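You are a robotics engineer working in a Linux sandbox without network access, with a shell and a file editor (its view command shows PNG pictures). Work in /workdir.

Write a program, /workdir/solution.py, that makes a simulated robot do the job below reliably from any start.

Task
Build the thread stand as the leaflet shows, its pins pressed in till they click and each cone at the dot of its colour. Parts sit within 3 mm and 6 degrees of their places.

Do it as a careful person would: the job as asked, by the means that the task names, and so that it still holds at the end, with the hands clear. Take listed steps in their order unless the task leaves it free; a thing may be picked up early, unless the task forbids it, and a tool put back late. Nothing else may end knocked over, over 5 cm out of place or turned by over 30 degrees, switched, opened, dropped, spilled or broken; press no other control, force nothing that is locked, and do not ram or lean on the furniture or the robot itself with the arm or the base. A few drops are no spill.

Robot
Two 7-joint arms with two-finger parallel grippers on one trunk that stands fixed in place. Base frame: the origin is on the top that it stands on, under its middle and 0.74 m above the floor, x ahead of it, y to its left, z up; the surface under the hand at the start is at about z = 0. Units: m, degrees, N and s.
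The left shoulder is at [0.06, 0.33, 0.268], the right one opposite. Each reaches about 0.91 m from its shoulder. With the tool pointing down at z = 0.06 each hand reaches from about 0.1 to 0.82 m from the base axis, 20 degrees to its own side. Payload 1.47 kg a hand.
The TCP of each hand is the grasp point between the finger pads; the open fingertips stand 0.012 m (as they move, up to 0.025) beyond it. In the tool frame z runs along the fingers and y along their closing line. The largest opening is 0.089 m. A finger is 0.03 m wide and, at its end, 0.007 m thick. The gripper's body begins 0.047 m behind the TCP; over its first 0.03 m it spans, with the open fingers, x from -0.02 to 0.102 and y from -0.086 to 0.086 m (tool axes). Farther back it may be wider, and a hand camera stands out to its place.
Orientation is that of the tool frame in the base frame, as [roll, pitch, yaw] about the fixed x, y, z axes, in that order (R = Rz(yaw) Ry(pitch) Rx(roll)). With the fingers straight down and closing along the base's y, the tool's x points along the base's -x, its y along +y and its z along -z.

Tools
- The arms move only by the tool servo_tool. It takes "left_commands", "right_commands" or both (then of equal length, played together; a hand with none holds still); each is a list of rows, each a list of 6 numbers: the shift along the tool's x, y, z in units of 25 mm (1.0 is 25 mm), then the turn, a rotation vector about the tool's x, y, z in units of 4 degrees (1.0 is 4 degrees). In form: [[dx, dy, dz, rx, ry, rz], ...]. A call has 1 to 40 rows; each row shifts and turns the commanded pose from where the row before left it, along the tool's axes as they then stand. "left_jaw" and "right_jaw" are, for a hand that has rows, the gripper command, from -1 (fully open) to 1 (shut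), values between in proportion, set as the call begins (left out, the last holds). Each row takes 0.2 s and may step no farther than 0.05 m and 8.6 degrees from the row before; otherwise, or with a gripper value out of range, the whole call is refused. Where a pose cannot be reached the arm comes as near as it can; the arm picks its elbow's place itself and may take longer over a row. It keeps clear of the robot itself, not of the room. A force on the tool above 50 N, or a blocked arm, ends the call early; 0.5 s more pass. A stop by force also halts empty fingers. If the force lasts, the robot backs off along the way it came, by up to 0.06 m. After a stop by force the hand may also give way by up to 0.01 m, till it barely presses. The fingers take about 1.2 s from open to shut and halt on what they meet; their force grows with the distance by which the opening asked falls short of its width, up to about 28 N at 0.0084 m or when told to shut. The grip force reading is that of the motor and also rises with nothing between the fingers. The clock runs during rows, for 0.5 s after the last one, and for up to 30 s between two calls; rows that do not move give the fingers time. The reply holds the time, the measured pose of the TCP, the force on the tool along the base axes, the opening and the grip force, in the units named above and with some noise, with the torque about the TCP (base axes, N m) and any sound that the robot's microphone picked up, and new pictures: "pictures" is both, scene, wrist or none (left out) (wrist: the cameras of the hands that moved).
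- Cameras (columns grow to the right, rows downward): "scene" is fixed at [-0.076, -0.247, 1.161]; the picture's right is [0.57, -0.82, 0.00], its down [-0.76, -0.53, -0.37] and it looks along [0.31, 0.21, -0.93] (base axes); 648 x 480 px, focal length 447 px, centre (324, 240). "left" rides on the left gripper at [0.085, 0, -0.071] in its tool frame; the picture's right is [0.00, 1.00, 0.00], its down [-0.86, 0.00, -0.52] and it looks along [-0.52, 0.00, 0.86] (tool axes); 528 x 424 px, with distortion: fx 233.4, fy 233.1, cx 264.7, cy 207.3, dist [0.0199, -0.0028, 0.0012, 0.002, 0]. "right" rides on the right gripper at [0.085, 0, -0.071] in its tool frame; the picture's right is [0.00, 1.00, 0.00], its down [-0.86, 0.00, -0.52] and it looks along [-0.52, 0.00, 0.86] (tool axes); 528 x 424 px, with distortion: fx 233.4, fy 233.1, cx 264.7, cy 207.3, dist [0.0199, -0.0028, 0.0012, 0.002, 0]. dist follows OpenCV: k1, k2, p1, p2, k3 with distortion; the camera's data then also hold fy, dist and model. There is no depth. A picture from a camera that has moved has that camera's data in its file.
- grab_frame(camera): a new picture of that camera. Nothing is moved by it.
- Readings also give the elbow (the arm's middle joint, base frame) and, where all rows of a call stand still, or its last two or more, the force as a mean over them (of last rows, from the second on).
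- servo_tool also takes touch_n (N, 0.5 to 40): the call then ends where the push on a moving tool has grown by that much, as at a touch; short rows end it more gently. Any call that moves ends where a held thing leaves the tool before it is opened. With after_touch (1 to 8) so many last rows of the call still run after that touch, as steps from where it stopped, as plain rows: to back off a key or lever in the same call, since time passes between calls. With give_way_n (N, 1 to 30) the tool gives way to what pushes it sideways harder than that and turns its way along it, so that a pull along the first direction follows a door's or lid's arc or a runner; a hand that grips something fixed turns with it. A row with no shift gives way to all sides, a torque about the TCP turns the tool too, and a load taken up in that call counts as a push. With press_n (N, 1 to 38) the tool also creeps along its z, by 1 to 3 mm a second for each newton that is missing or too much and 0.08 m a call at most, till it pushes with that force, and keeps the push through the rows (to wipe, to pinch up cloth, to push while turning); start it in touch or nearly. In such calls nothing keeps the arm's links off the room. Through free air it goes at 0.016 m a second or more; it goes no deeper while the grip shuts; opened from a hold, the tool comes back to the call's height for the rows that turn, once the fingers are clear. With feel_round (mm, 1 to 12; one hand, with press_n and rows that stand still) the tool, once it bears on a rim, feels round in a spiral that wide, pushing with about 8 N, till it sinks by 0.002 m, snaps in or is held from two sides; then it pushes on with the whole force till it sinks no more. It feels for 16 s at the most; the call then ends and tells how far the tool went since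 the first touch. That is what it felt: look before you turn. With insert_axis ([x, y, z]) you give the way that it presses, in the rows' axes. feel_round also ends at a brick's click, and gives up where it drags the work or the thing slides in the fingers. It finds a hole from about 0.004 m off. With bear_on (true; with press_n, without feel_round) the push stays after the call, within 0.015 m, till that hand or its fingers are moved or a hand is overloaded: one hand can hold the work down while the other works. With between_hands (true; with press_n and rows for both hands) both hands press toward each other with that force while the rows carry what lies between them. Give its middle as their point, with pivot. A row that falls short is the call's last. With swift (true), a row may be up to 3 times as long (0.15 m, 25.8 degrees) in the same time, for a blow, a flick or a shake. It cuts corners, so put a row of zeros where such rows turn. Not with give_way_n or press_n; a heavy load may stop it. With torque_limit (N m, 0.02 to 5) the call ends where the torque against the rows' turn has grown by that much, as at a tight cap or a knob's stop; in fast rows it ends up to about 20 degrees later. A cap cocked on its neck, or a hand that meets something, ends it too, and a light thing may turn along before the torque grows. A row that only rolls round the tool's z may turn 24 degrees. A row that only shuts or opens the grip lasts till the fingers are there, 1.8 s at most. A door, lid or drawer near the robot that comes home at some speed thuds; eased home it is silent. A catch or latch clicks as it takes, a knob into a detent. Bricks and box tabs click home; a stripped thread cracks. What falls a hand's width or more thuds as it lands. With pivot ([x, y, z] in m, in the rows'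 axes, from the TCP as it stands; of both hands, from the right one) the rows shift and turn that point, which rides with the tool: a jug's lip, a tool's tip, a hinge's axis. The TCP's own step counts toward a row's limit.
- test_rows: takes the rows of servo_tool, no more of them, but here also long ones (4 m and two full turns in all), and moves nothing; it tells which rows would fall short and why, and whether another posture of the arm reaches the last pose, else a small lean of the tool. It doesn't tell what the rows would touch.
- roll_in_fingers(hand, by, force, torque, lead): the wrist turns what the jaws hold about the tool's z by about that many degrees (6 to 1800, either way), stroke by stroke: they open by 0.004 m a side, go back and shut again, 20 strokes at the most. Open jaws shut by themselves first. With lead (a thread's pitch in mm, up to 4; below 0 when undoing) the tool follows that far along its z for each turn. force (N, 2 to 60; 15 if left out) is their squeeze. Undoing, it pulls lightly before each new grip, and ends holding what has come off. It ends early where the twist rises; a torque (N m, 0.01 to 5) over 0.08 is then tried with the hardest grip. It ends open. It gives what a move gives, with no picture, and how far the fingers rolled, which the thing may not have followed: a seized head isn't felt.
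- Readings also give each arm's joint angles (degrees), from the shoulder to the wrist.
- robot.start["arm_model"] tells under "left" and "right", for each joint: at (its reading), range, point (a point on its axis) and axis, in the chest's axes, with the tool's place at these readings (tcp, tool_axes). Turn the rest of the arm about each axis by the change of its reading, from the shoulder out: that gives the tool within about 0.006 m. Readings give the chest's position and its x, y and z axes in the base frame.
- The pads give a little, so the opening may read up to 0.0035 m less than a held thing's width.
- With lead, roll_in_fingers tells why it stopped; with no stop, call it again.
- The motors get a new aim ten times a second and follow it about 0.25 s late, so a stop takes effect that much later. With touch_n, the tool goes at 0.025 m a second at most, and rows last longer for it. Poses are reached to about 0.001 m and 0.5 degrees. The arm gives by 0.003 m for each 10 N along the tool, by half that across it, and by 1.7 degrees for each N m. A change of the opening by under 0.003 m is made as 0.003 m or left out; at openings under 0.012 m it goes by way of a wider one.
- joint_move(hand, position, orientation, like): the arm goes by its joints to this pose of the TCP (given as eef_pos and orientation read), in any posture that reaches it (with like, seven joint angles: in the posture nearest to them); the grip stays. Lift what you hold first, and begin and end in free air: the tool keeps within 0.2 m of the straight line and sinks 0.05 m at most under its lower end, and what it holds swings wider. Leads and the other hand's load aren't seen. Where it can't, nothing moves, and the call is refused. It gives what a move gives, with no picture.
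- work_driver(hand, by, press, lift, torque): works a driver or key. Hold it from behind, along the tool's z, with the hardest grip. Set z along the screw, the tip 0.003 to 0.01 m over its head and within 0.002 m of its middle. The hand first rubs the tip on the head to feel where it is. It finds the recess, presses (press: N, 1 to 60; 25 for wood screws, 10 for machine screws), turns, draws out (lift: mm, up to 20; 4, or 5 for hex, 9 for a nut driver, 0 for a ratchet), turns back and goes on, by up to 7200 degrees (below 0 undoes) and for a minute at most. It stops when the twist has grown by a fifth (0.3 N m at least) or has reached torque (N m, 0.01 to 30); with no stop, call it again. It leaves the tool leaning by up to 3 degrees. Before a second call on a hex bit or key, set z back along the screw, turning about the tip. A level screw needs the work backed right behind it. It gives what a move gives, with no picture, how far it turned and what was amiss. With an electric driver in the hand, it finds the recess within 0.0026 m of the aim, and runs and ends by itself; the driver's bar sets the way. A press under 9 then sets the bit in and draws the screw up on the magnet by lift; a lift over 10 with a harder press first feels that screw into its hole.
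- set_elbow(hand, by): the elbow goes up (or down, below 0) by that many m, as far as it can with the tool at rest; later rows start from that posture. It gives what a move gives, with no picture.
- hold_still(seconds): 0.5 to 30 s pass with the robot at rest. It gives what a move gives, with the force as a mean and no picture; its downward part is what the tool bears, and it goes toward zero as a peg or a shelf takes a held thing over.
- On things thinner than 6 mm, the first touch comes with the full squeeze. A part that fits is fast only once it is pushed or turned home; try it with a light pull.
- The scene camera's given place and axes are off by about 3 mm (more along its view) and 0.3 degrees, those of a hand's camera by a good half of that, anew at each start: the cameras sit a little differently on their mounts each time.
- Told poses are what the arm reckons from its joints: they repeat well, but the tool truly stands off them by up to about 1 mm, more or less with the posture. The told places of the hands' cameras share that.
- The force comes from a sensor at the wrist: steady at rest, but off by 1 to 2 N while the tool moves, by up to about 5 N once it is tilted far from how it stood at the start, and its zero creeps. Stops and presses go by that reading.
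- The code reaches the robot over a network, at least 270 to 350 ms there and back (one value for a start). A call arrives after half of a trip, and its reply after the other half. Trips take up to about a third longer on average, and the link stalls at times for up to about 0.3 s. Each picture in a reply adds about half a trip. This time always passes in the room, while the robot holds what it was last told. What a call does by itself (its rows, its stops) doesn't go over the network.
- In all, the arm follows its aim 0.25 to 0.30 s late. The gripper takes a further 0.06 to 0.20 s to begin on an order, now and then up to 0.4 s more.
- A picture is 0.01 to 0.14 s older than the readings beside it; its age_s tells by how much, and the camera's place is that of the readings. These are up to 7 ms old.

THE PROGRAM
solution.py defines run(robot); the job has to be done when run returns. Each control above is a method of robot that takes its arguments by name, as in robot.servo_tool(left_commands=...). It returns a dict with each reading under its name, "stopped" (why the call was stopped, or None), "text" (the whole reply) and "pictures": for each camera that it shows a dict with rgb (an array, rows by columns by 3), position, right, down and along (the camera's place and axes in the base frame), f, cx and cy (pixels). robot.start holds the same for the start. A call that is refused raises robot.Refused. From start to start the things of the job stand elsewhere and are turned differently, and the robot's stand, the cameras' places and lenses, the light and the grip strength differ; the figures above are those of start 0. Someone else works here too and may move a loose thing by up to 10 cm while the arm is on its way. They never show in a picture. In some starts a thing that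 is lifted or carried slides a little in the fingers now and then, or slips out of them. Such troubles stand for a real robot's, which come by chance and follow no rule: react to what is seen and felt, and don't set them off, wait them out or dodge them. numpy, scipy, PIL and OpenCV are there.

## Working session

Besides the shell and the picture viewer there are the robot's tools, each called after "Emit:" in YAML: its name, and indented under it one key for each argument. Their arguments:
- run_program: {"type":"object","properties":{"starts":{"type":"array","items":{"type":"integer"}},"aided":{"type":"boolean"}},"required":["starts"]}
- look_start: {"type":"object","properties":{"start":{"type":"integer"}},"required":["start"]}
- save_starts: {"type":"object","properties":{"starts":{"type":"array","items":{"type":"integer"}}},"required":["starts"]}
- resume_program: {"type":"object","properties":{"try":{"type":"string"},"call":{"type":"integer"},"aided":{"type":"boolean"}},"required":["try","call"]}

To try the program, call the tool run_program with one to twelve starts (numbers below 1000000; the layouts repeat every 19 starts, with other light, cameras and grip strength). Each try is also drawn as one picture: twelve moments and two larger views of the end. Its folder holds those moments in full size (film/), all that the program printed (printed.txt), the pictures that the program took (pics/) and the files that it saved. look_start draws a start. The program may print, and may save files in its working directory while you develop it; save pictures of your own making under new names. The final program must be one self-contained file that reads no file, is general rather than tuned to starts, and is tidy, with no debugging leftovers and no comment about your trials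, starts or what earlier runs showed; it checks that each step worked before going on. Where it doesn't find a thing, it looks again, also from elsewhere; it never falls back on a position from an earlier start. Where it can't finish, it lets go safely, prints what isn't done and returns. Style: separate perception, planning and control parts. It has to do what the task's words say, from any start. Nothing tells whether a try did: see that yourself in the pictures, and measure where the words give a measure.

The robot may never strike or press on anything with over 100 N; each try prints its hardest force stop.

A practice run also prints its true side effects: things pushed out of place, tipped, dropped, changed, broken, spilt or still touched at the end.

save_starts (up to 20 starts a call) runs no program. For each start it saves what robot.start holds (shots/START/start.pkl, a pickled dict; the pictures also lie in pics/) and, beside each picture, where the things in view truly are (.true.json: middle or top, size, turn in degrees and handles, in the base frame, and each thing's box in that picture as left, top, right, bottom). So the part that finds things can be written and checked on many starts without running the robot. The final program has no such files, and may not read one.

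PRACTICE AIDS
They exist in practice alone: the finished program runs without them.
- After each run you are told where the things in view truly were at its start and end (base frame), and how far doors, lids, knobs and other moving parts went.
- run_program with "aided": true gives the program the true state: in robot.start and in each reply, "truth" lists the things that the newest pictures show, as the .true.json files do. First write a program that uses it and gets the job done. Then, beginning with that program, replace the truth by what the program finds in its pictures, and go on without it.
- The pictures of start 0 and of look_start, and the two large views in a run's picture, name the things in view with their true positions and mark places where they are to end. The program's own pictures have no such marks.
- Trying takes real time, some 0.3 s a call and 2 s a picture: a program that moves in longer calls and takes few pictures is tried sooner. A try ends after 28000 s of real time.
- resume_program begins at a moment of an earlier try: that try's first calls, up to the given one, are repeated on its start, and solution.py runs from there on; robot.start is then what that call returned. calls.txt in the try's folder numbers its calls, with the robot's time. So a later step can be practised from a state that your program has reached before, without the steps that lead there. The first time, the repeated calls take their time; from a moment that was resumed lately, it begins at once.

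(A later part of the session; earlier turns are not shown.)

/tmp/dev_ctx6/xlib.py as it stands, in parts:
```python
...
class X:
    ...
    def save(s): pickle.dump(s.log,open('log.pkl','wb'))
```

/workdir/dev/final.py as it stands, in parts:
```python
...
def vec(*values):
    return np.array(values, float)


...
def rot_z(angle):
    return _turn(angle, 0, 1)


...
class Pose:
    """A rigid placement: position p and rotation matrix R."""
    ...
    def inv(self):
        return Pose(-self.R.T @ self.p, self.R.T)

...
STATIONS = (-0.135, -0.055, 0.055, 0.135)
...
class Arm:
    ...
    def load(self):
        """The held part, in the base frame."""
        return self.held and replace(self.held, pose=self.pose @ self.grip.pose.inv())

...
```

View /workdir/runs/029_start188/film.png

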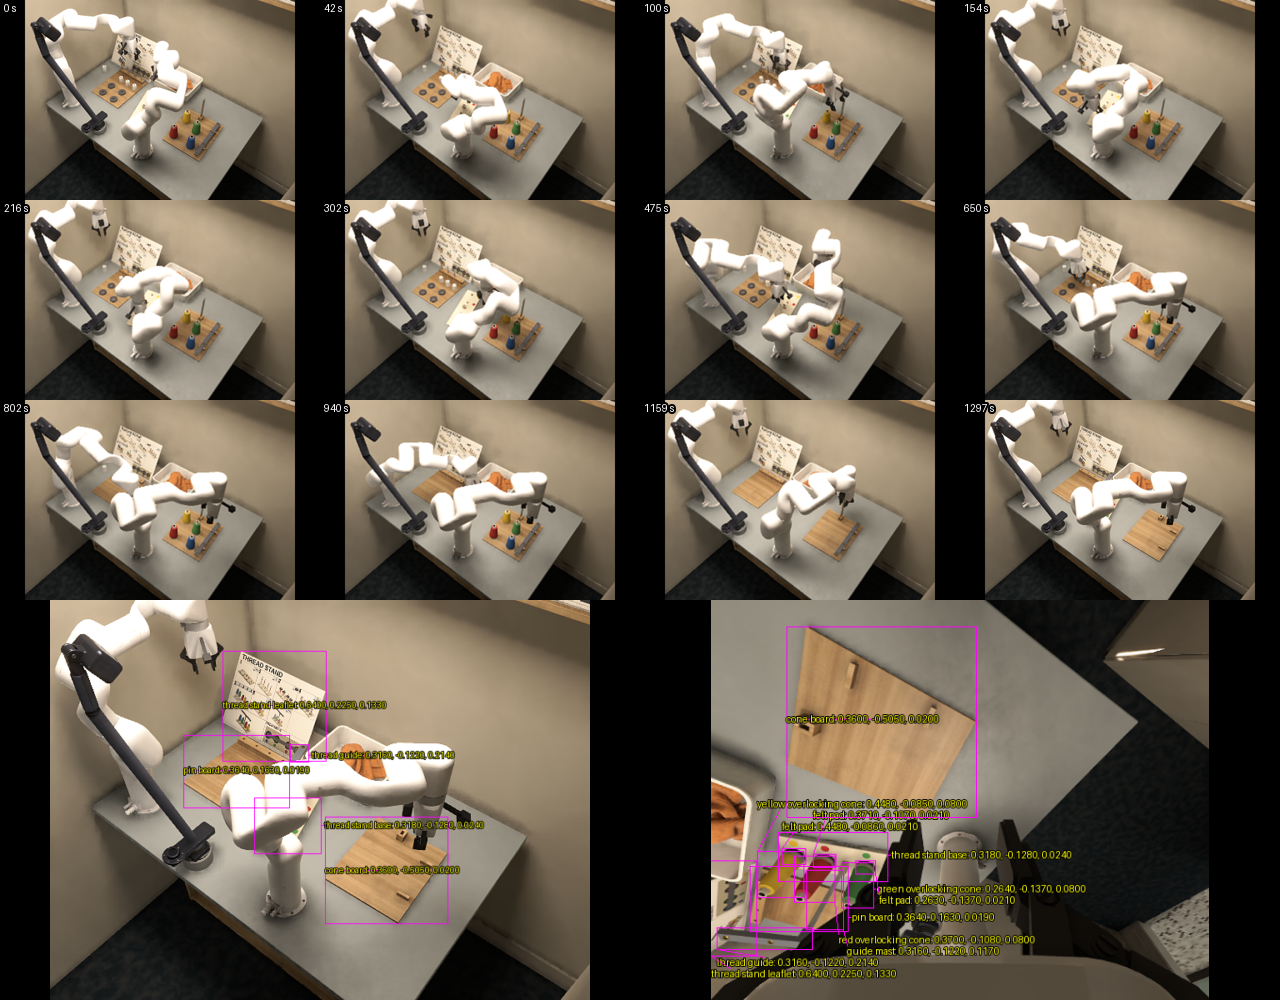

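```bash
cd /workdir; grep -n "STATIONS *=" dev/p3b_parts.py; cat > /tmp/meas.py <<'E'
import numpy as np
D={
178:((.246,.03,-157),[(.198,.004),(.299,.046),(.123,-.027),(.373,.077)],[(.374,.078),(.298,.046),(.198,.005),(.124,-.025)],(.248,.025,23),(.248,.025,23)),
179:((.294,.09,160),[(.24,.103),(.345,.066),(.166,.129),(.419,.039)],[(.419,.04),(.343,.065),(.24,.103),(.165,.13)],(.292,.084,-20),(.292,.084,-20)),
180:((.304,.1,150),[(.253,.123),(.349,.069),(.183,.162),(.418,.029)],[(.419,.029),(.349,.068),(.255,.122),(.184,.161)],(.301,.095,150),(.301,.095,151)),
181:((.253,-.017,-150),[(.208,-.049),(.305,.005),(.14,-.089),(.374,.045)],[(.374,.046),(.303,.005),(.209,-.048),(.14,-.087)],(.257,-.021,30),(.257,-.021,30)),
182:((.25,-.121,-98),[(.248,-.176),(.275,.011),(.237,-.256),(.263,-.067)],[(.274,.01),(.262,-.068),(.247,-.178),(.236,-.257)],(.256,-.122,-98),(.256,-.123,82)),
183:((.274,-.051,-164),[(.222,-.072),(.328,-.041),(.145,-.093),(.406,-.019)],[(.405,-.017),(.328,-.04),(.224,-.071),(.145,-.093)],(.276,-.056,16),(.276,-.056,16)),
184:((.31,-.17,-90),[(.316,-.305),(.317,-.114),(.316,-.225),(.316,-.035)],[(.316,-.036),(.315,-.114),(.317,-.226),(.316,-.303)],(.316,-.17,91),(.316,-.17,90)),
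185:((.252,-.008,133),[(.21,.028),(.286,-.051),(.156,.086),(.34,-.112)],[(.339,-.113),(.287,-.051),(.21,.028),(.156,.086)],(.248,-.012,-46),(.248,-.012,-47)),
186:((.293,.103,171),[(.237,.106),(.348,.089),(.158,.117),(.426,.077)],[(.425,.077),(.347,.088),(.239,.106),(.16,.117)],(.292,.097,171),(.292,.097,-9)),
187:((.26,-.172,85),[(.259,-.117),(.241,-.306),(.266,-.037),(.249,-.227)],[(.24,-.307),(.251,-.226),(.26,-.119),(.267,-.039)],(.254,-.172,-95),(.254,-.172,85)),
188:((.318,-.128,16),[(.448,-.086),(.187,-.159),(.371,-.107),(.263,-.137)],[(.186,-.159),(.264,-.137),(.37,-.108),(.448,-.085)],(.316,-.122,15),(.316,-.122,-164)),
189:((.26,-.12,-90),[(.266,-.255),(.267,-.064),(.266,-.175),(.267,.016)],[(.266,.015),(.265,-.065),(.266,-.175),(.266,-.254)],(.266,-.12,-90),(.266,-.12,90)),
}
S=np.array([-.135,-.055,.055,.135])
for n,(b,pads,cones,m,g) in D.items():
    a=np.radians(b[2]); R=np.array([[np.cos(a),np.sin(a)],[-np.sin(a),np.cos(a)]])
    loc=lambda p: R@(np.array(p[:2])-b[:2])-[0,.006]
    off=lambda p: min(np.hypot(*(loc(p)-[s,0])) for s in S)
    print(n,'pads',np.round([1e3*off(p) for p in pads],1),'cones',np.round([1e3*off(p) for p in cones],1),'x',np.round([loc(p)[0] for p in cones],3),
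      'mast %.1f guide %.1f'%(1e3*np.hypot(*loc(m)),1e3*np.hypot(*loc(g))),'turn',(m[2]-b[2]+90)%180-90,(g[2]-b[2]+90)%180-90)
E
python3 /tmp/meas.py
python3 - <<'E'
import glob,re
from PIL import Image, ImageDraw
W,H=440,353
sheet=Image.new('RGB',(W*4,H*3))
for k,n in enumerate(range(178,190)):
    f=sorted(glob.glob(f'/workdir/runs/029_start{n}/pics/*.png'),key=lambda s:int(re.search(r'/(\d+)_\w+\.png',s).group(1)))[-1]
    im=Image.open(f).convert('RGB').resize((W,H)); ImageDraw.Draw(im).text((4,4),f'{n} '+f.split('/')[-1],fill=(255,0,255))
    sheet.paste(im,((k%4)*W,(k//4)*H))
sheet.save('/workdir/view/ends029.png')
E
```

```text
5:STATIONS = (-0.135, -0.055, 0.055, 0.135)
178 pads [1.1 0.  1.7 0.4] cones [1.6 1.  2.  3.3] x [-0.137 -0.054  0.054  0.134] mast 0.6 guide 0.6 turn 0 0
179 pads [0.3 1.4 1.8 0.8] cones [1.8 0.8 0.3 0.5] x [-0.135 -0.055  0.055  0.135] mast 0.4 guide 0.4 turn 0 0
180 pads [0.8 1.7 1.1 1.7] cones [2.  0.8 1.7 1.3] x [-0.135 -0.055  0.053  0.134] mast 0.2 guide 0.2 turn 0 1
181 pads [0.8 1.4 1.1 1.1] cones [1.3 0.7 1.8 2.8] x [-0.136 -0.054  0.054  0.133] mast 1.6 guide 1.6 turn 0 0
182 pads [0.4 0.9 0.5 0.7] cones [2.  1.7 2.1 1.9] x [-0.133 -0.054  0.057  0.137] mast 0.2 guide 1.2 turn 0 0
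183 pads [0.8 0.8 1.3 0.8] cones [2.6 1.7 1.5 1.3] x [-0.135 -0.055  0.054  0.136] mast 0.8 guide 0.8 turn 0 0
184 pads [0.  1.4 0.  0. ] cones [1.  1.4 1.4 2. ] x [-0.134 -0.056  0.056  0.133] mast 0.0 guide 0.0 turn 1 0
185 pads [0.2 1.6 0.8 1.2] cones [2.3 2.3 0.2 0.8] x [-0.136 -0.055  0.055  0.134] mast 0.4 guide 0.4 turn 1 0
186 pads [0.8 1.7 1.4 1.2] cones [1.1 0.8 1.3 1.7] x [-0.134 -0.056  0.054  0.134] mast 0.1 guide 0.1 turn 0 0
187 pads [0.4 1.3 0.2 0.8] cones [2.5 1.8 2.6 2.3] x [-0.136 -0.055  0.053  0.133] mast 0.5 guide 0.5 turn 0 0
188 pads [2.1 0.6 1.8 0.6] cones [0.7 0.7 1.2 1.9] x [-0.135 -0.054  0.055  0.137] mast 0.4 guide 0.4 turn -1 0
189 pads [0.  1.4 0.  1.4] cones [0. 1. 0. 1.] x [-0.135 -0.055  0.055  0.134] mast 0.0 guide 0.0 turn 0 0
```

View /workdir/view/ends029.png

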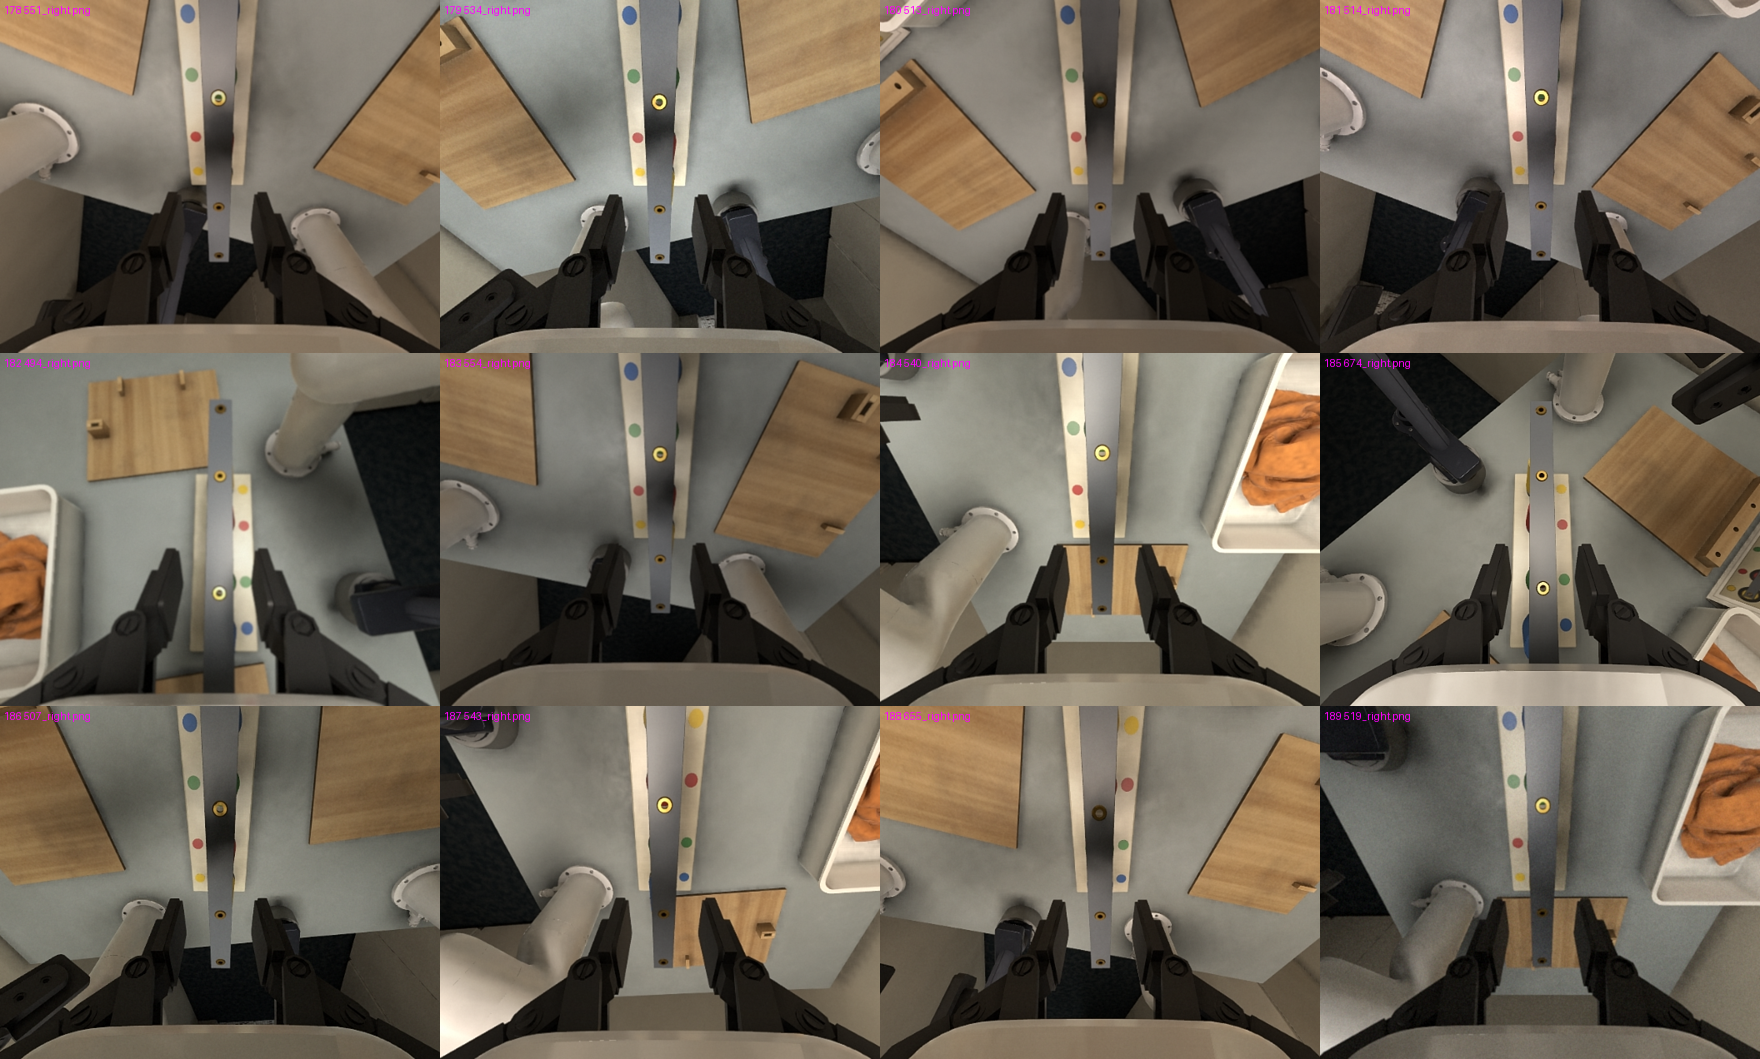

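```bash
cd /workdir; cat dev/p3b_parts.py
```

```text
# =====================================================================================
# Perception: the parts and the boards that they come on
# =====================================================================================

STATIONS = (-0.135, -0.055, 0.055, 0.135)
DOT_Y, PLATE_TOP, BOSS_TOP, SOCKET_TOP, BOARD_TOP, RACK_TOP = -0.048, 0.017, 0.029, 0.047, 0.009, 0.038


def joined(outlines):
    outlines = list(outlines)
    return sum(outlines[1:], outlines[0])


def rim(low, high, z, counts, tone=ANY, face=1):
    """The four edges of a level rectangle."""
    (x0, y0), (x1, y1), up = low, high, face * EZ
    return joined([crease((x0, y0, z), (x1, y0, z), counts[0], up, up, tone, -EY),
                   crease((x0, y1, z), (x1, y1, z), counts[0], up, up, tone, EY),
                   crease((x0, y0, z), (x0, y1, z), counts[1], up, up, tone, -EX),
                   crease((x1, y0, z), (x1, y1, z), counts[1], up, up, tone, EX)])


def on_its_side(height, middle, slope=0.0):
    """Rest of a part whose axis lies along -x, its point at `middle` being `height` over the top."""
    return Pose((0, 0, height), rot_y(-np.pi / 2 - slope)) @ Pose((0, 0, -middle))


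@dataclass(eq=False)
class Kind:
    """A kind of thing. Its frame lies in the middle of its foot, with z up as it is built in.

    `beyond` continues a rod's edges past its ends: an edge that runs on there belongs to something else."""
    name: str
    outline: Outline
    solids: list
    rests: dict
    height: float = 0.0
    is_round: bool = False
    hull: np.ndarray = None
    cell: float = 0.0015
    beyond: Outline = None

    @property
    def radius(self):
        return max(norm(s.half[:2]) if not s.corner else s.corner for s in self.solids)

    @property
    def half_length(self):
        return max(self.height / 2, self.radius)


PIN = Kind(
    "spool pin",
    flanks((0.0045, 0.012), (0.0045, 0.095), 16) + flanks((0.0026, 0.0), (0.0026, 0.008), 3)
    + ring(0.0027, 0.097, 6) + ring(0.0024, 0.0, 8, face=-1, wall=0) + ring(0.0043, 0.012, 10, face=-1, wall=0),
    [drum(0.0045, 0, 0.097)], {"lying": on_its_side(0.0045, 0.0485)}, 0.097, True,
    beads((0, 0, 0.004), (0, 0, 0.093), 0.005, 0.008),
    beyond=joined(flanks((0.0045, z), (0.0045, z + 0.024), 4) for z in (-0.028, 0.101)))

PAD = Kind(
    "felt pad",
    disc_edge(0.0279, 0.008, 32, DARK) + disc_edge(0.0085, 0.008, 12, BRIGHT, is_hole=True),
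    [drum(0.027, 0, 0.008)], {"standing": Pose()}, 0.008, True,
    np.array([(0.022 * np.cos(a), 0.022 * np.sin(a), 0.004, 0.006) for a in np.arange(16) * np.pi / 8]))

HOLDER = Kind(
    "cone holder",
    ring(0.0143, 0.04, 20, BRIGHT) + ring(0.0048, 0.04, 12, DARK) + flanks((0.0185, 0.002), (0.0146, 0.038), 5)
    + ring(0.0187, 0.0, 20, face=-1, wall=0.1),
    [drum(0.0195, 0, 0.02), drum(0.0172, 0.02, 0.04)],
    {"standing": Pose(), "lying": on_its_side(0.016, 0.02, 0.105), "upside down": Pose((0, 0, 0.04), FLIP)},
    0.04, True, np.array([(0, 0, 0.012, 0.0215), (0, 0, 0.028, 0.018)]))

CONE = Kind(
    "cone",
    ring(0.011, 0.11, 16, wall=0) + ring(0.0072, 0.11, 14, DARK) + ring(0.0188, 0.099, 20, wall=0.1)
    + flanks((0.0272, 0.014), (0.019, 0.097), 12) + ring(0.0255, 0.0, 20, face=-1, wall=0.1),
    [drum(0.028, 0, 0.035), drum(0.0255, 0.035, 0.068), drum(0.0222, 0.068, 0.1), drum(0.0115, 0.1, 0.11)],
    {"standing": Pose(), "lying": on_its_side(0.0225, 0.055, 0.095)}, 0.11, True,
    np.array([(0, 0, z, 0.0295 - 0.1 * z) for z in (0.018, 0.036, 0.054, 0.072, 0.092)]
             + [(0.02 * np.cos(a), 0.02 * np.sin(a), 0.006, 0.008) for a in np.arange(10) * np.pi / 5]))

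THREAD = joined(ring(0.0286 - 0.099 * z, z, 10, face=0, wall=0.1) for z in (0.03, 0.055, 0.08))

MAST = Kind(
    "mast", box_edges((-0.004, -0.008, 0), (0.004, 0.008, 0.2), (2, 3, 14)),
    [block((-0.004, -0.008, 0), (0.004, 0.008, 0.2))],
    {"lying": on_its_side(0.004, 0.1), "on edge": on_its_side(0.008, 0.1) @ Pose(R=rot_z(np.pi / 2))},
    0.2, False, beads((0, 0, 0.008), (0, 0, 0.192), 0.009, 0.01), 0.002,
    joined(box_edges((-0.004, -0.008, z), (0.004, 0.008, z + 0.032), (0, 0, 3)) for z in (-0.038, 0.206)))

GUIDE = Kind(
    "guide",
    box_edges((-0.148, -0.0125, 0.018), (0.148, 0.0125, 0.026), (16, 3, 0))
    + joined(ring(0.0052, 0.0265, 8, WARM, at=(x, 0)) for x in STATIONS)
    + rim((-0.0085, -0.0125), (0.0085, 0.0125), 0, (2, 3), face=-1)
    + rim((-0.0048, -0.0088), (0.0048, 0.0088), 0, (2, 3), face=-1),
    [block((-0.148, -0.0125, 0.018), (0.148, 0.0125, 0.027)), block((-0.0085, -0.0125, 0), (0.0085, 0.0125, 0.018))],
    {"standing": Pose(), "upside down": Pose((0, 0, 0.0265), FLIP),
     "on edge": Pose((0, 0.013, 0.0125), rot_x(np.pi / 2))}, 0.026, False,
    np.vstack([beads((-0.142, y, 0.022), (0.142, y, 0.022), 0.008, 0.014) for y in (-0.006, 0.006)]
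              + [beads((0, -0.004, 0.009), (0, 0.004, 0.009), 0.011)]), 0.003)

DOT_EDGES = joined(ring(0.011, PLATE_TOP, 24, DARK, at=(x, DOT_Y)) for x in STATIONS)
BOSS_HOLES = joined(ring(0.00407, BOSS_TOP, 10, DARK, at=(x, 0)) for x in STATIONS)
PLATE_COLOUR = np.float32([1.0, 0.98, 0.89])
PLATE_FACE = joined(ring(0.015, PLATE_TOP, 6, at=(x, 0.03)) for x in STATIONS)
DOTS = [ring(0.005, PLATE_TOP, 8, at=(x, DOT_Y)) for x in STATIONS]
BASE = Kind(
    "base", DOT_EDGES + rim((-0.1725, -0.066), (0.1725, 0.054), PLATE_TOP, (16, 6), BRIGHT),
    [block((-0.1725, -0.066, 0), (0.1725, 0.054, PLATE_TOP)),
     block((-0.0085, -0.0125, 0), (0.0085, 0.0125, SOCKET_TOP))]
    + [drum(0.007, 0, BOSS_TOP, (x, 0)) for x in STATIONS], {"standing": Pose()}, cell=0.004)

BOARD_EDGES = rim((-0.16, -0.135), (0.16, 0.135), BOARD_TOP, (20, 16), WARM)
BOARD_SLAB = block((-0.16, -0.135, 0), (0.16, 0.135, BOARD_TOP))
PIN_BOARD = Kind(
    "pin board", BOARD_EDGES + rim((0.12, -0.1175), (0.15, 0.1175), RACK_TOP, (2, 14)),
    [BOARD_SLAB, block((0.12, -0.1175, 0), (0.15, 0.1175, RACK_TOP))], {"standing": Pose()}, cell=0.004)
CONE_BOARD = Kind(
    "cone board", BOARD_EDGES + rim((0.11, 0.0055), (0.14, 0.0345), 0.038, (2, 2)),
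    [BOARD_SLAB, block((0.11, 0.005, 0), (0.14, 0.035, 0.04))]
    + [block((x - 0.006, -0.123, 0), (x + 0.006, -0.079, 0.03)) for x in (-0.075, 0.075)],
    {"standing": Pose()}, cell=0.004)
SLOTS = {PIN: (PIN_BOARD, [Pose((0.135, y, BOARD_TOP)) for y in (-0.1005, -0.0335, 0.0335, 0.1005)]),
         MAST: (CONE_BOARD, [Pose((0.125, 0.02, BOARD_TOP), rot_z(np.pi / 2))])}
IN_SLOT, IN_BASE, DROPPED = "in its slot", "loose in the base", "as it was dropped"
NEEDED = {PIN: 4, PAD: 4, HOLDER: 4, CONE: 4, MAST: 1, GUIDE: 1}

TABLE = block((-2, -2, -1), (2, 2, 0))
TABLE_WIDTH_FROM_PIN_BOARD = 0.975
AROUND_PIN_BOARD = [
    block((-2, 0.3, -1), (2, 2, 2)),  # side wall
    block((0.415, -2, -1), (2, 2, 2)),  # front wall
    block((0.2, -2, 0.8), (2, 2, 2)),  # shelf
    Solid(Pose((0.281, 0.045, 0.125), rot_y(0.55)), vec(0.02, 0.22, 0.165)),  # leaflet
    block((0.172, -0.48, 0), (0.435, -0.19, 0.11)),  # tub
    block((0.153, -0.497, 0.05), (0.435, -0.172, 0.088))]  # its rim
HEAD_POST = ([drum(0.05, 0, 0.09, (0.003, 0)), block((-0.13, -0.031, 0.088), (0.076, 0.031, 0.118)),
              Solid(Pose((-0.0925, 0, 0.425), rot_y(-0.291)), vec(0.03, 0.03, 0.34), 0.03),
              drum(0.11, 0.69, 0.91, (-0.16, 0))])
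UNKNOWN_ROOM = [block((-2, -2, -1), (-0.3, 2, 2)), block((-2, -2, -1), (-0.14, 2, 0.25)),
                block((-2, -2, -1), (0, -0.7, 2)), block((-2, -2, -1), (2, -0.92, 2)), block((-2, -2, 0.88), (2, 2, 2))]
COLUMNS = [drum(0.064, 0, 0.02, SHOULDER[hand][:2]) for hand in HANDS]


@dataclass(eq=False)
class Thing:
    """A thing as it was last seen."""
    kind: Kind
    pose: Pose
    rest: str = "standing"
    support: float = 0.0
    seen: int = 0
    hue: float = None

    @property
    def middle(self):
        return self.pose @ vec(0, 0, self.kind.height / 2)

    @property
    def solids(self):
        return [solid.moved(self.pose) for solid in self.kind.solids]

    def placed(self, frame):
        return replace(self, pose=frame @ self.pose)

    def is_like(self, other):
        """Whether two parts are in about the same place, with their axes the same way."""
        return norm((self.middle - other.middle)[:2]) < 0.025 and abs(self.pose.axis @ other.pose.axis) > 0.9

    def end_for_end(self):
        return replace(self, pose=self.pose @ Pose((0, 0, self.kind.height), rot_x(np.pi)))
```

```bash
cd /workdir; cat dev/rp.py dev/trace.py dev/dbg.py; ls runs | sed 's/_start.*//' | uniq -c; ls runs/028_start173; ls shots | head -3; ls shots/0 shots/0/pics; head -c 900 shots/0/pics/*scene*.true.json
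```

```text
"""offline helpers: from rp import *"""
import sys,pickle,time,json,glob,os,re; sys.path.insert(0,'/workdir/dev')
import final
from final import *
from mont import mont,lab
np.set_printoptions(suppress=True,linewidth=170,precision=2)
class Run:
    class Refused(Exception): pass
    def __init__(s,name):
        s.dir=glob.glob(f'/workdir/runs/{name}*')[0] if not os.path.isdir(f'/workdir/runs/{name}') else f'/workdir/runs/{name}'
        s.log=pickle.load(open(s.dir+'/log.pkl','rb')); s.i=0; s.stop=10**9
        files=sorted(glob.glob(s.dir+'/pics/*.png'),key=lambda f:int(os.path.basename(f).split('_')[0])); s.files={}
        for cam in ('left','right','scene'):
            F=[f for f in files if f.endswith(cam+'.png')]
            N=[i for i,(n,k,r) in enumerate(s.log) if isinstance(r,dict) and cam in r['pictures']]
            s.files.update({(i,cam):f for i,f in zip(N,F)})
        s.start=s.reply(0); s.text=open(s.dir+('/trace.txt' if os.path.exists(s.dir+'/trace.txt') else '/printed.txt')).read()
        s.mounts={}
        for n,p,r in re.findall(r'#(\d+) fit_mount \d views \[([^\]]*)\] \[([^\]]*)\]',s.text):
            s.mounts[list(s.log[int(n)][2]['pictures'])[0]]=Pose(np.array(p.split(),float)/1e3,rot_of(np.array(r.split(),float)/1e3))
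    def reply(s,i):
        r=dict(s.log[i][2]); r['pictures']={c:dict(p,rgb=cv2.imread(s.files[i,c])[...,::-1]) for c,p in r['pictures'].items()}; return r
    def shots(s,a=0,b=10**9): return [i for (i,c) in sorted(s.files) if a<=i<=b and c!='scene']
    def crew(s,i):
        class R: start=s.reply(i)
        return Crew(R,Scene())
    def view(s,i,cam=None):
        c=s.crew(i); P=c.arms[0].readings['pictures']; cam=cam or list(P)[0]
        a=c.arms[cam=="right"]; a.mount=s.mounts.get(cam); return c.view(a)
    def truth(s,i):
        T=s.log[i][2].get('truth') or []
        return T.get('things',T) if isinstance(T,dict) else T
    def _next(s,n,k):
        s.i+=1
        if s.i>s.stop or s.i>=len(s.log): raise StopIteration
        assert s.log[s.i][0]==n,(s.i,n,s.log[s.i][0])
        if isinstance(s.log[s.i][2],str): raise s.Refused(s.log[s.i][2])
        return s.reply(s.i)
    def servo_tool(s,**k): return s._next('servo_tool',k)
    def joint_move(s,**k): return s._next('joint_move',k)
    def builder(s,stop):
        """replay up to call `stop`; returns the Builder"""
        s.i=0; s.stop=stop; B=[]; init=Builder.__init__
        def i2(b,r): init(b,r); B.append(b)
        Builder.__init__=i2
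        import io,contextlib
        try:
            with contextlib.redirect_stdout(io.StringIO()): run(s)
        except StopIteration: pass
        except RuntimeError: pass
        Builder.__init__=init
        return B[0]
def show(v,items=(),c=None,r=(100,90),sc=3,gam=0.75):
    c=v.project(items[0][1].p if c is None else c) if (items or c is not None) else vec(264,212)
    c=np.clip(c,r,np.array([v.width,v.height])-r).astype(int); o=c-r
    im=cv2.resize(v.rgb[o[1]:o[1]+2*r[1],o[0]:o[0]+2*r[0],::-1],None,fx=sc,fy=sc,interpolation=cv2.INTER_CUBIC)
    im=np.ascontiguousarray((255*(np.clip(im,0,255)/255)**gam).astype(np.uint8))
    for ol,pose,col in items:
        P,_,_,vis=ol.seen_from(pose.inv()@v.pose.p); W=pose@P; vis=vis&v.shows(W)
        for uv in v.project(W[vis]): cv2.circle(im,tuple((((uv-o+0.5)*sc-0.5)*8).round().astype(int).tolist()),8,col,-1,cv2.LINE_AA,3)
    return im
def full(R,i,sc=1): 
    p=list(R.reply(i)['pictures'].values())[0]['rgb'][...,::-1]
    return lab(cv2.resize(p,None,fx=sc,fy=sc,interpolation=cv2.INTER_AREA),i)
np.set_printoptions(suppress=True,linewidth=160,precision=1)
def _wrap(owner,name,show):
    f=getattr(owner,name) if not isinstance(owner,dict) else owner[name]
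    def g(*a,**k):
        r=f(*a,**k)
        try:
            m=show(r,*a,**k)
            if m: print('   .',_now(),name,m)
        except Exception as e: print('   . show',name,repr(e))
        return r
    if isinstance(owner,dict): owner[name]=g
    else: setattr(owner,name,g)
_R=[None]
_init=_Rec.__init__
def _i(s,r): _init(s,r); _R[0]=s
_Rec.__init__=_i
def _now(): return f'#{len(_R[0].log)-1}'
def _true(name,p,r=0.04):
    T=[e[2] for e in _R[0].log if isinstance(e[2],dict)][-1].get('truth') or []; T=T.get('things',T) if isinstance(T,dict) else T
    T=[t for t in T if t['name'].endswith(name) and norm(p-t['centre'])<r]
    return min(T,key=lambda t:norm(p-t['centre'])) if T else None
def _tt(t):
    T=_true(t.kind.name,t.middle); return f" TRUE{(T['centre']-t.middle)*1e3} t{T['tilt']}" if T else ''
def _t(t): return f'{t.kind.name}/{t.rest[:2]} {t.middle*1e3} s{t.support:.2f}/{t.seen}'
_wrap(globals(),'fit_mount',lambda r,v,*a: f'{len(v)} views {r[0].p*1e3} {rotvec_of(r[0].R)*1e3} s{r[1].support:.2f} base {r[1].pose.p*1e3}')
_wrap(Scene,'spot',lambda r,s,v,kind,*a: '; '.join(_t(t) for t in s.loose if t.kind is kind))
_wrap(Scene,'spot_fixture',lambda r,s,v,kind,*a: f'{kind.name} {r and s.fixtures[kind].pose.p*1e3}')
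_wrap(Scene,'sight_base',lambda r,s,*a: f'{(s.base.inv()@r.pose.p)*1e3} s{r.support:.2f}/{r.seen}')
_wrap(Scene,'sight_top',lambda r,s,*a: f'{r*1e3}')
_wrap(Scene,'sight_built',lambda r,s,v,t: f'{t.kind.name} {len(v)}v d{(r.middle-t.middle)*1e3} tilt {angle_between(r.pose.axis,EZ):.1f} s{r.support:.2f}/{r.seen}'+_tt(t.placed(s.base)))
_wrap(Arm,'feel_to',lambda r,a,t,f,*x,**k: f'{f}N left {r*1e3:.1f} z {a.pose.p[2]:.4f} F{a.readings[a.hand+"_force"]} w{a.opening}'+' click'*a.heard_click)
_wrap(Arm,'feel_round',lambda r,a,*x: ' | '.join(l[:70] for l in a.readings['text'].splitlines() if 'since' in l or l.startswith(('stopped','heard'))))
_wrap(Handler,'close_on',lambda r,b,a,t,g: f'{a.hand} w{a.opening} g{a.readings[a.hand+"_grip_force"]} lean {g.lean:.0f} hold {np.array(g.hold.point)*1e3} play {g.play}')
_wrap(Handler,'hand_over',lambda r,b,a: f'{a.hand} {r}')
_wrap(Handler,'put_down',lambda r,b,a: f'{b.survey.lost[-1][1]*1e3}')
_wrap(Crew,'post_watcher',lambda r,c,a,p,*x: f'{(r.pose@CAMERA_AT-p)*1e3 if r else None}')
_wrap(Crew,'begin',lambda r,c,a,s,*x: f'{a.hand} cost {s.cost:.1f} q{np.degrees(a.q).round()}')
def _held(r,v,t,fr,*a):
    d=fr.inv()@r.pose@t.pose.inv()@fr
    return f'{t.kind.name} d{d.p*1e3} r{np.degrees(rotvec_of(d.R))} foot{(r.pose.p-t.pose.p)*1e3} s{r.support:.2f}/{r.seen}'+_tt(r)
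_wrap(globals(),'refit_held',_held)
_refit=refit
def refit(views,thing,*a,**k):
    import sys
    r=_refit(views,thing,*a,**k); n=sys._getframe(1).f_code.co_name
    if n in ('take',): print('   .',_now(),n,_t(r),'d',(r.middle-thing.middle)*1e3)
    return r
_sl=Scene.sight_loose
def _sl2(s,v,t,*a):
    import sys
    r=_sl(s,v,t,*a)
    if sys._getframe(1).f_code.co_name=='sight': print('   .',_now(),'sight',_t(r),'d',(r.middle-t.middle)*1e3,f'up{r.pose.axis[2]:.2f}'+_tt(r))
    return r
Scene.sight_loose=_sl2
_wrap(Scene,'confirm',lambda r,s,v,h: len(v)>1 and f'{len(v)}v hint {_t(h)} -> '+(_t(s.loose[-1] if s.loose[-1].rest in h.kind.rests else max([t for t in s.loose if t.kind is h.kind and t.rest in h.kind.rests],key=lambda t:t.support)) if r else 'no'))
_wrap(Builder,'gauge',lambda r,b,a,s: f'hold {np.array(a.grip.hold.point)*1e3}')
_wrap(Handler,'shove',lambda r,b,t: _t(t))
_wrap(Scene,'adjust_board',lambda r,s,v,k: f'{k.name} {s.fixtures[k].pose.p*1e3}')
_wrap(Builder,'has_fallen_into_place',lambda r,*a: r and 'yes')

# ---------------- dev wrapper ----------------
import pickle as _pk, time as _tm, traceback as _tb
_run=run
class _Rec:
    def __init__(s,r): s._r=r; s.Refused=r.Refused; s.start=r.start; s.log=[('start',{},s._strip(r.start))]; s.t=0
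    def _strip(s,r):
        r=dict(r); r['pictures']={k:{a:b for a,b in v.items() if a!='rgb'} for k,v in (r.get('pictures') or {}).items()}; return r
    def __getattr__(s,n):
        def f(**k):
            try: r=getattr(s._r,n)(**k)
            except s.Refused as e:
                s.log.append((n,k,str(e))); print('   REFUSED',n,e); raise
            s.log.append((n,k,s._strip(r))); return r
        return f
def run(robot):
    import io,contextlib
    r=_Rec(robot); t=_tm.process_time(); out=io.StringIO()
    with contextlib.redirect_stdout(out):
        try: _run(r)
        except Exception: print(_tb.format_exc())
    _pk.dump(r.log,open('log.pkl','wb')); open('trace.txt','w').write(out.getvalue())
    L=[l for l in out.getvalue().splitlines() if not l.startswith('   ') and not l.endswith(': done')]
    print('\n'.join(l[:110] for l in L[-4:]),'cpu',round(_tm.process_time()-t))
      1 002
      1 003
      1 004
      2 005
      1 006
      1 007
      2 008
      2 009
     12 010
      2 011
      1 012
     12 013
      1 014
      6 015
      6 016
     10 017
     12 018
     12 019
     12 020
     12 021
     12 022
     12 023
     12 024
      3 025
      3 026
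      6 027
     12 028
     12 029
calls.txt
film
film.png
log.pkl
pics
printed.txt
solution.py
trace.txt
0
1
10
shots/0:
pics
start.pkl

shots/0/pics:
000_left.json
000_left.png
000_left.true.json
000_right.json
000_right.png
000_right.true.json
000_scene.json
000_scene.png
000_scene.true.json
{"time_s": 0.0, "things": [{"name": "thread stand base", "centre": [0.245, -0.028, 0.024], "size": [0.345, 0.12, 0.047], "yaw": -18.0, "tilt": 0, "foot_top_z": [0.0, 0.047], "box": [260, 215, 387, 321]}, {"name": "felt pad", "centre": [0.245, 0.32, 0.013], "size": [0.054, 0.054, 0.008], "yaw": -90.0, "tilt": 0, "foot_top_z": [0.009, 0.017], "box": [215, 191, 235, 209]}, {"name": "cone holder", "centre": [0.42, 0.365, 0.029], "size": [0.037, 0.039, 0.04], "yaw": -90.0, "tilt": 0, "foot_top_z": [0.009, 0.049], "box": [243, 139, 257, 156]}, {"name": "felt pad", "centre": [0.245, 0.21, 0.013], "size": [0.054, 0.054, 0.008], "yaw": -90.0, "tilt": 0, "foot_top_z": [0.009, 0.017], "box": [245, 210, 265, 229]}, {"name": "cone holder", "centre": [0.42, 0.298, 0.029], "size": [0.037, 0.039, 0.04], "yaw": -90.0, "tilt": 0, "foot_top_z": [0.009, 0.049], "box": [262, 150, 275, 167]}, {"name": "green 
```

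```bash
cd /workdir; grep -h "sight_built cone [0-9]" runs/028_*/trace.txt | head -20; grep -c truly runs/029_start178/printed.txt; dev/py <<'E'
import re,glob
for kind in ('cone','cone holder','felt pad','mast','guide'):
    D=[]
    for f in glob.glob('/workdir/runs/02[1-8]_*/trace.txt'):
        for m in re.finditer(r'sight_built '+kind+r' (\d)v d\[([^\]]*)\] tilt ([\d.]+) s([\d.]+)/(\d+)',open(f).read()):
            d=np.array(m[2].split(),float)
            if float(m[4])>0.5: D.append((*d,float(m[3])))
    D=np.array(D); r=np.hypot(D[:,0],D[:,1])
    print(kind,len(D),'mean',D.mean(0),'r pct',np.percentile(r,[50,75,90,95,99,100]))
E
```

```text
   . #639 sight_built cone 2v d[-0.3 -0.4  0.6] tilt 0.9 s0.86/164 TRUE[ 0.7  1.1 -0. ] t0
   . #664 sight_built cone 2v d[ 0.1 -0.2  0.2] tilt 1.0 s0.84/164 TRUE[-0.5  0.3  0. ] t0
   . #684 sight_built cone 2v d[0.5 0.5 1.5] tilt 1.0 s0.78/164 TRUE[-1.4  1.3 -0. ] t0
   . #704 sight_built cone 2v d[-0.6  0.7  2.1] tilt 0.9 s0.83/164 TRUE[-0.6  1.   0. ] t0
   . #455 sight_built cone 2v d[ 2.6 -2.1  2.2] tilt 1.8 s0.84/164 TRUE[0.5 1.8 0. ] t0
   . #492 sight_built cone 2v d[ 0.6 -2.6  0.6] tilt 2.0 s0.88/164 TRUE[ 0.5 -0.1  0. ] t0
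   . #523 sight_built cone 2v d[2.2 2.3 0.6] tilt 2.1 s0.87/164 TRUE[ 0.1 -0.9  0. ] t0
   . #543 sight_built cone 2v d[-0.5  0.6  2.1] tilt 0.7 s0.80/166 TRUE[ 2.8 -1.  -0. ] t0
   . #493 sight_built cone 2v d[2.1 1.  1.3] tilt 2.5 s0.88/164 TRUE[ 0.3 -0.2  0. ] t0
   . #513 sight_built cone 2v d[2.2 0.3 1.6] tilt 1.8 s0.82/164 TRUE[ 0.8 -0.1  0. ] t0
   . #532 sight_built cone 2v d[ 1.4 -0.1  1.5] tilt 0.7 s0.84/164 TRUE[ 1.2 -0.4 -0. ] t0
   . #551 sight_built cone 2v d[ 0.8 -0.   2.2] tilt 0.5 s0.83/164 TRUE[ 1.2 -0.9 -0. ] t0
   . #462 sight_built cone 2v d[ 1.2  0.4 -0.2] tilt 2.6 s0.81/166 TRUE[0.4 0.2 0. ] t0
   . #483 sight_built cone 2v d[2.4 0.1 0.4] tilt 2.4 s0.80/165 TRUE[ 1.2  1.5 -0. ] t0
   . #520 sight_built cone 2v d[-1.6  0.6  1.6] tilt 1.1 s0.84/164 TRUE[-0.2  1.4  0. ] t0
   . #541 sight_built cone 2v d[ 0.3 -0.2  1.5] tilt 0.5 s0.78/164 TRUE[ 1.5 -0.1  0. ] t0
   . #555 sight_built cone 2v d[ 0.7 -1.6  0.8] tilt 0.6 s0.87/151 TRUE[-0.1 -0.5  0. ] t0
   . #575 sight_built cone 2v d[-0.6  0.6  1.4] tilt 0.7 s0.81/166 TRUE[-0.2 -0.4 -0. ] t0
   . #599 sight_built cone 2v d[-0.7 -0.8 -0.1] tilt 0.9 s0.83/166 TRUE[-2.2 -0.2  0. ] t0
   . #618 sight_built cone 2v d[-0.7  0.6  1.3] tilt 0.7 s0.75/166 TRUE[-0.9 -0.6  0. ] t0
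0
cone 203 mean [-0.16 -0.07  1.04  1.32] r pct [0.91 1.7  2.53 3.   3.36 3.57]
cone holder 169 mean [-0.04  0.03  3.4   0.69] r pct [1.08 1.52 2.17 2.33 2.69 3.8 ]
felt pad 219 mean [0.   0.2  0.5  0.94] r pct [0.72 0.91 1.11 1.24 1.38 1.58]
mast 50 mean [ 0.04  0.55 -1.26  0.88] r pct [1.9  2.69 3.83 4.31 5.61 6.  ]
guide 50 mean [-0.05  0.06  1.11  0.33] r pct [0.6  0.77 1.06 1.17 1.57 1.86]
```

```bash
cd /workdir; dev/py <<'E'
# true cone offsets in aided runs, with the base's pose taken from the true pins, mast and base middle
import pickle,glob
rows=[]
for f in sorted(glob.glob('/workdir/runs/*/log.pkl')):
    log=pickle.load(open(f,'rb'))
    T=[(e[2].get('truth') or []) for e in log if isinstance(e[2],dict)]
    T=[t.get('things',t) if isinstance(t,dict) else t for t in T]
    if not any(T): continue
    last={}
    base=None;pins={}
    for tt in T:
        for t in tt:
            if t['name']=='thread stand base': base=t
    if base is None: continue
    B=Pose((*base['centre'][:2],0),rot_z(np.radians(base['yaw'])))@Pose((0,.006,0))
    found={}
    for tt in T[-250:]:
        for t in tt:
            p=B.inv()@np.array(t['centre'])
            k=np.argmin(np.abs(np.array(STATIONS)-p[0])); 
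            if abs(p[1])<.01 and abs(p[0]-STATIONS[k])<.01:
                n=t['name'].split()[-1]
                found[n,k]=((p-vec(STATIONS[k],0,0))*1e3,t['tilt'])
    if sum(n=='cone' for n,k in found)<4: continue
    ref=[(STATIONS[k],v[0]) for (n,k),v in found.items() if n in('pin','holder')]
    s=f.split('/')[-2]+' '
    if len(ref)>=3:
        x=np.array([r[0] for r in ref]); y=np.array([r[1][1] for r in ref]); a=(x@y)/(x@x)
    else: a=0
    for k in range(4):
        v,tilt=found['cone',k]; v=v-vec(0,a*STATIONS[k],0); rows.append((v[0],v[1],np.hypot(*v[:2]),tilt))
        s+=f'({v[0]:.1f},{v[1]:.1f}) t{tilt} '
    print(s,len(ref))
R=np.array(rows); print(R.mean(0),np.percentile(R[:,2],[50,75,90,95,100]))
E
```

```text
Traceback (most recent call last):
  File "/tmp/_s.py", line 8, in <module>
    T=[(e[2].get('truth') or []) for e in log if isinstance(e[2],dict)]
                                                            ~^^^
KeyError: 2
```

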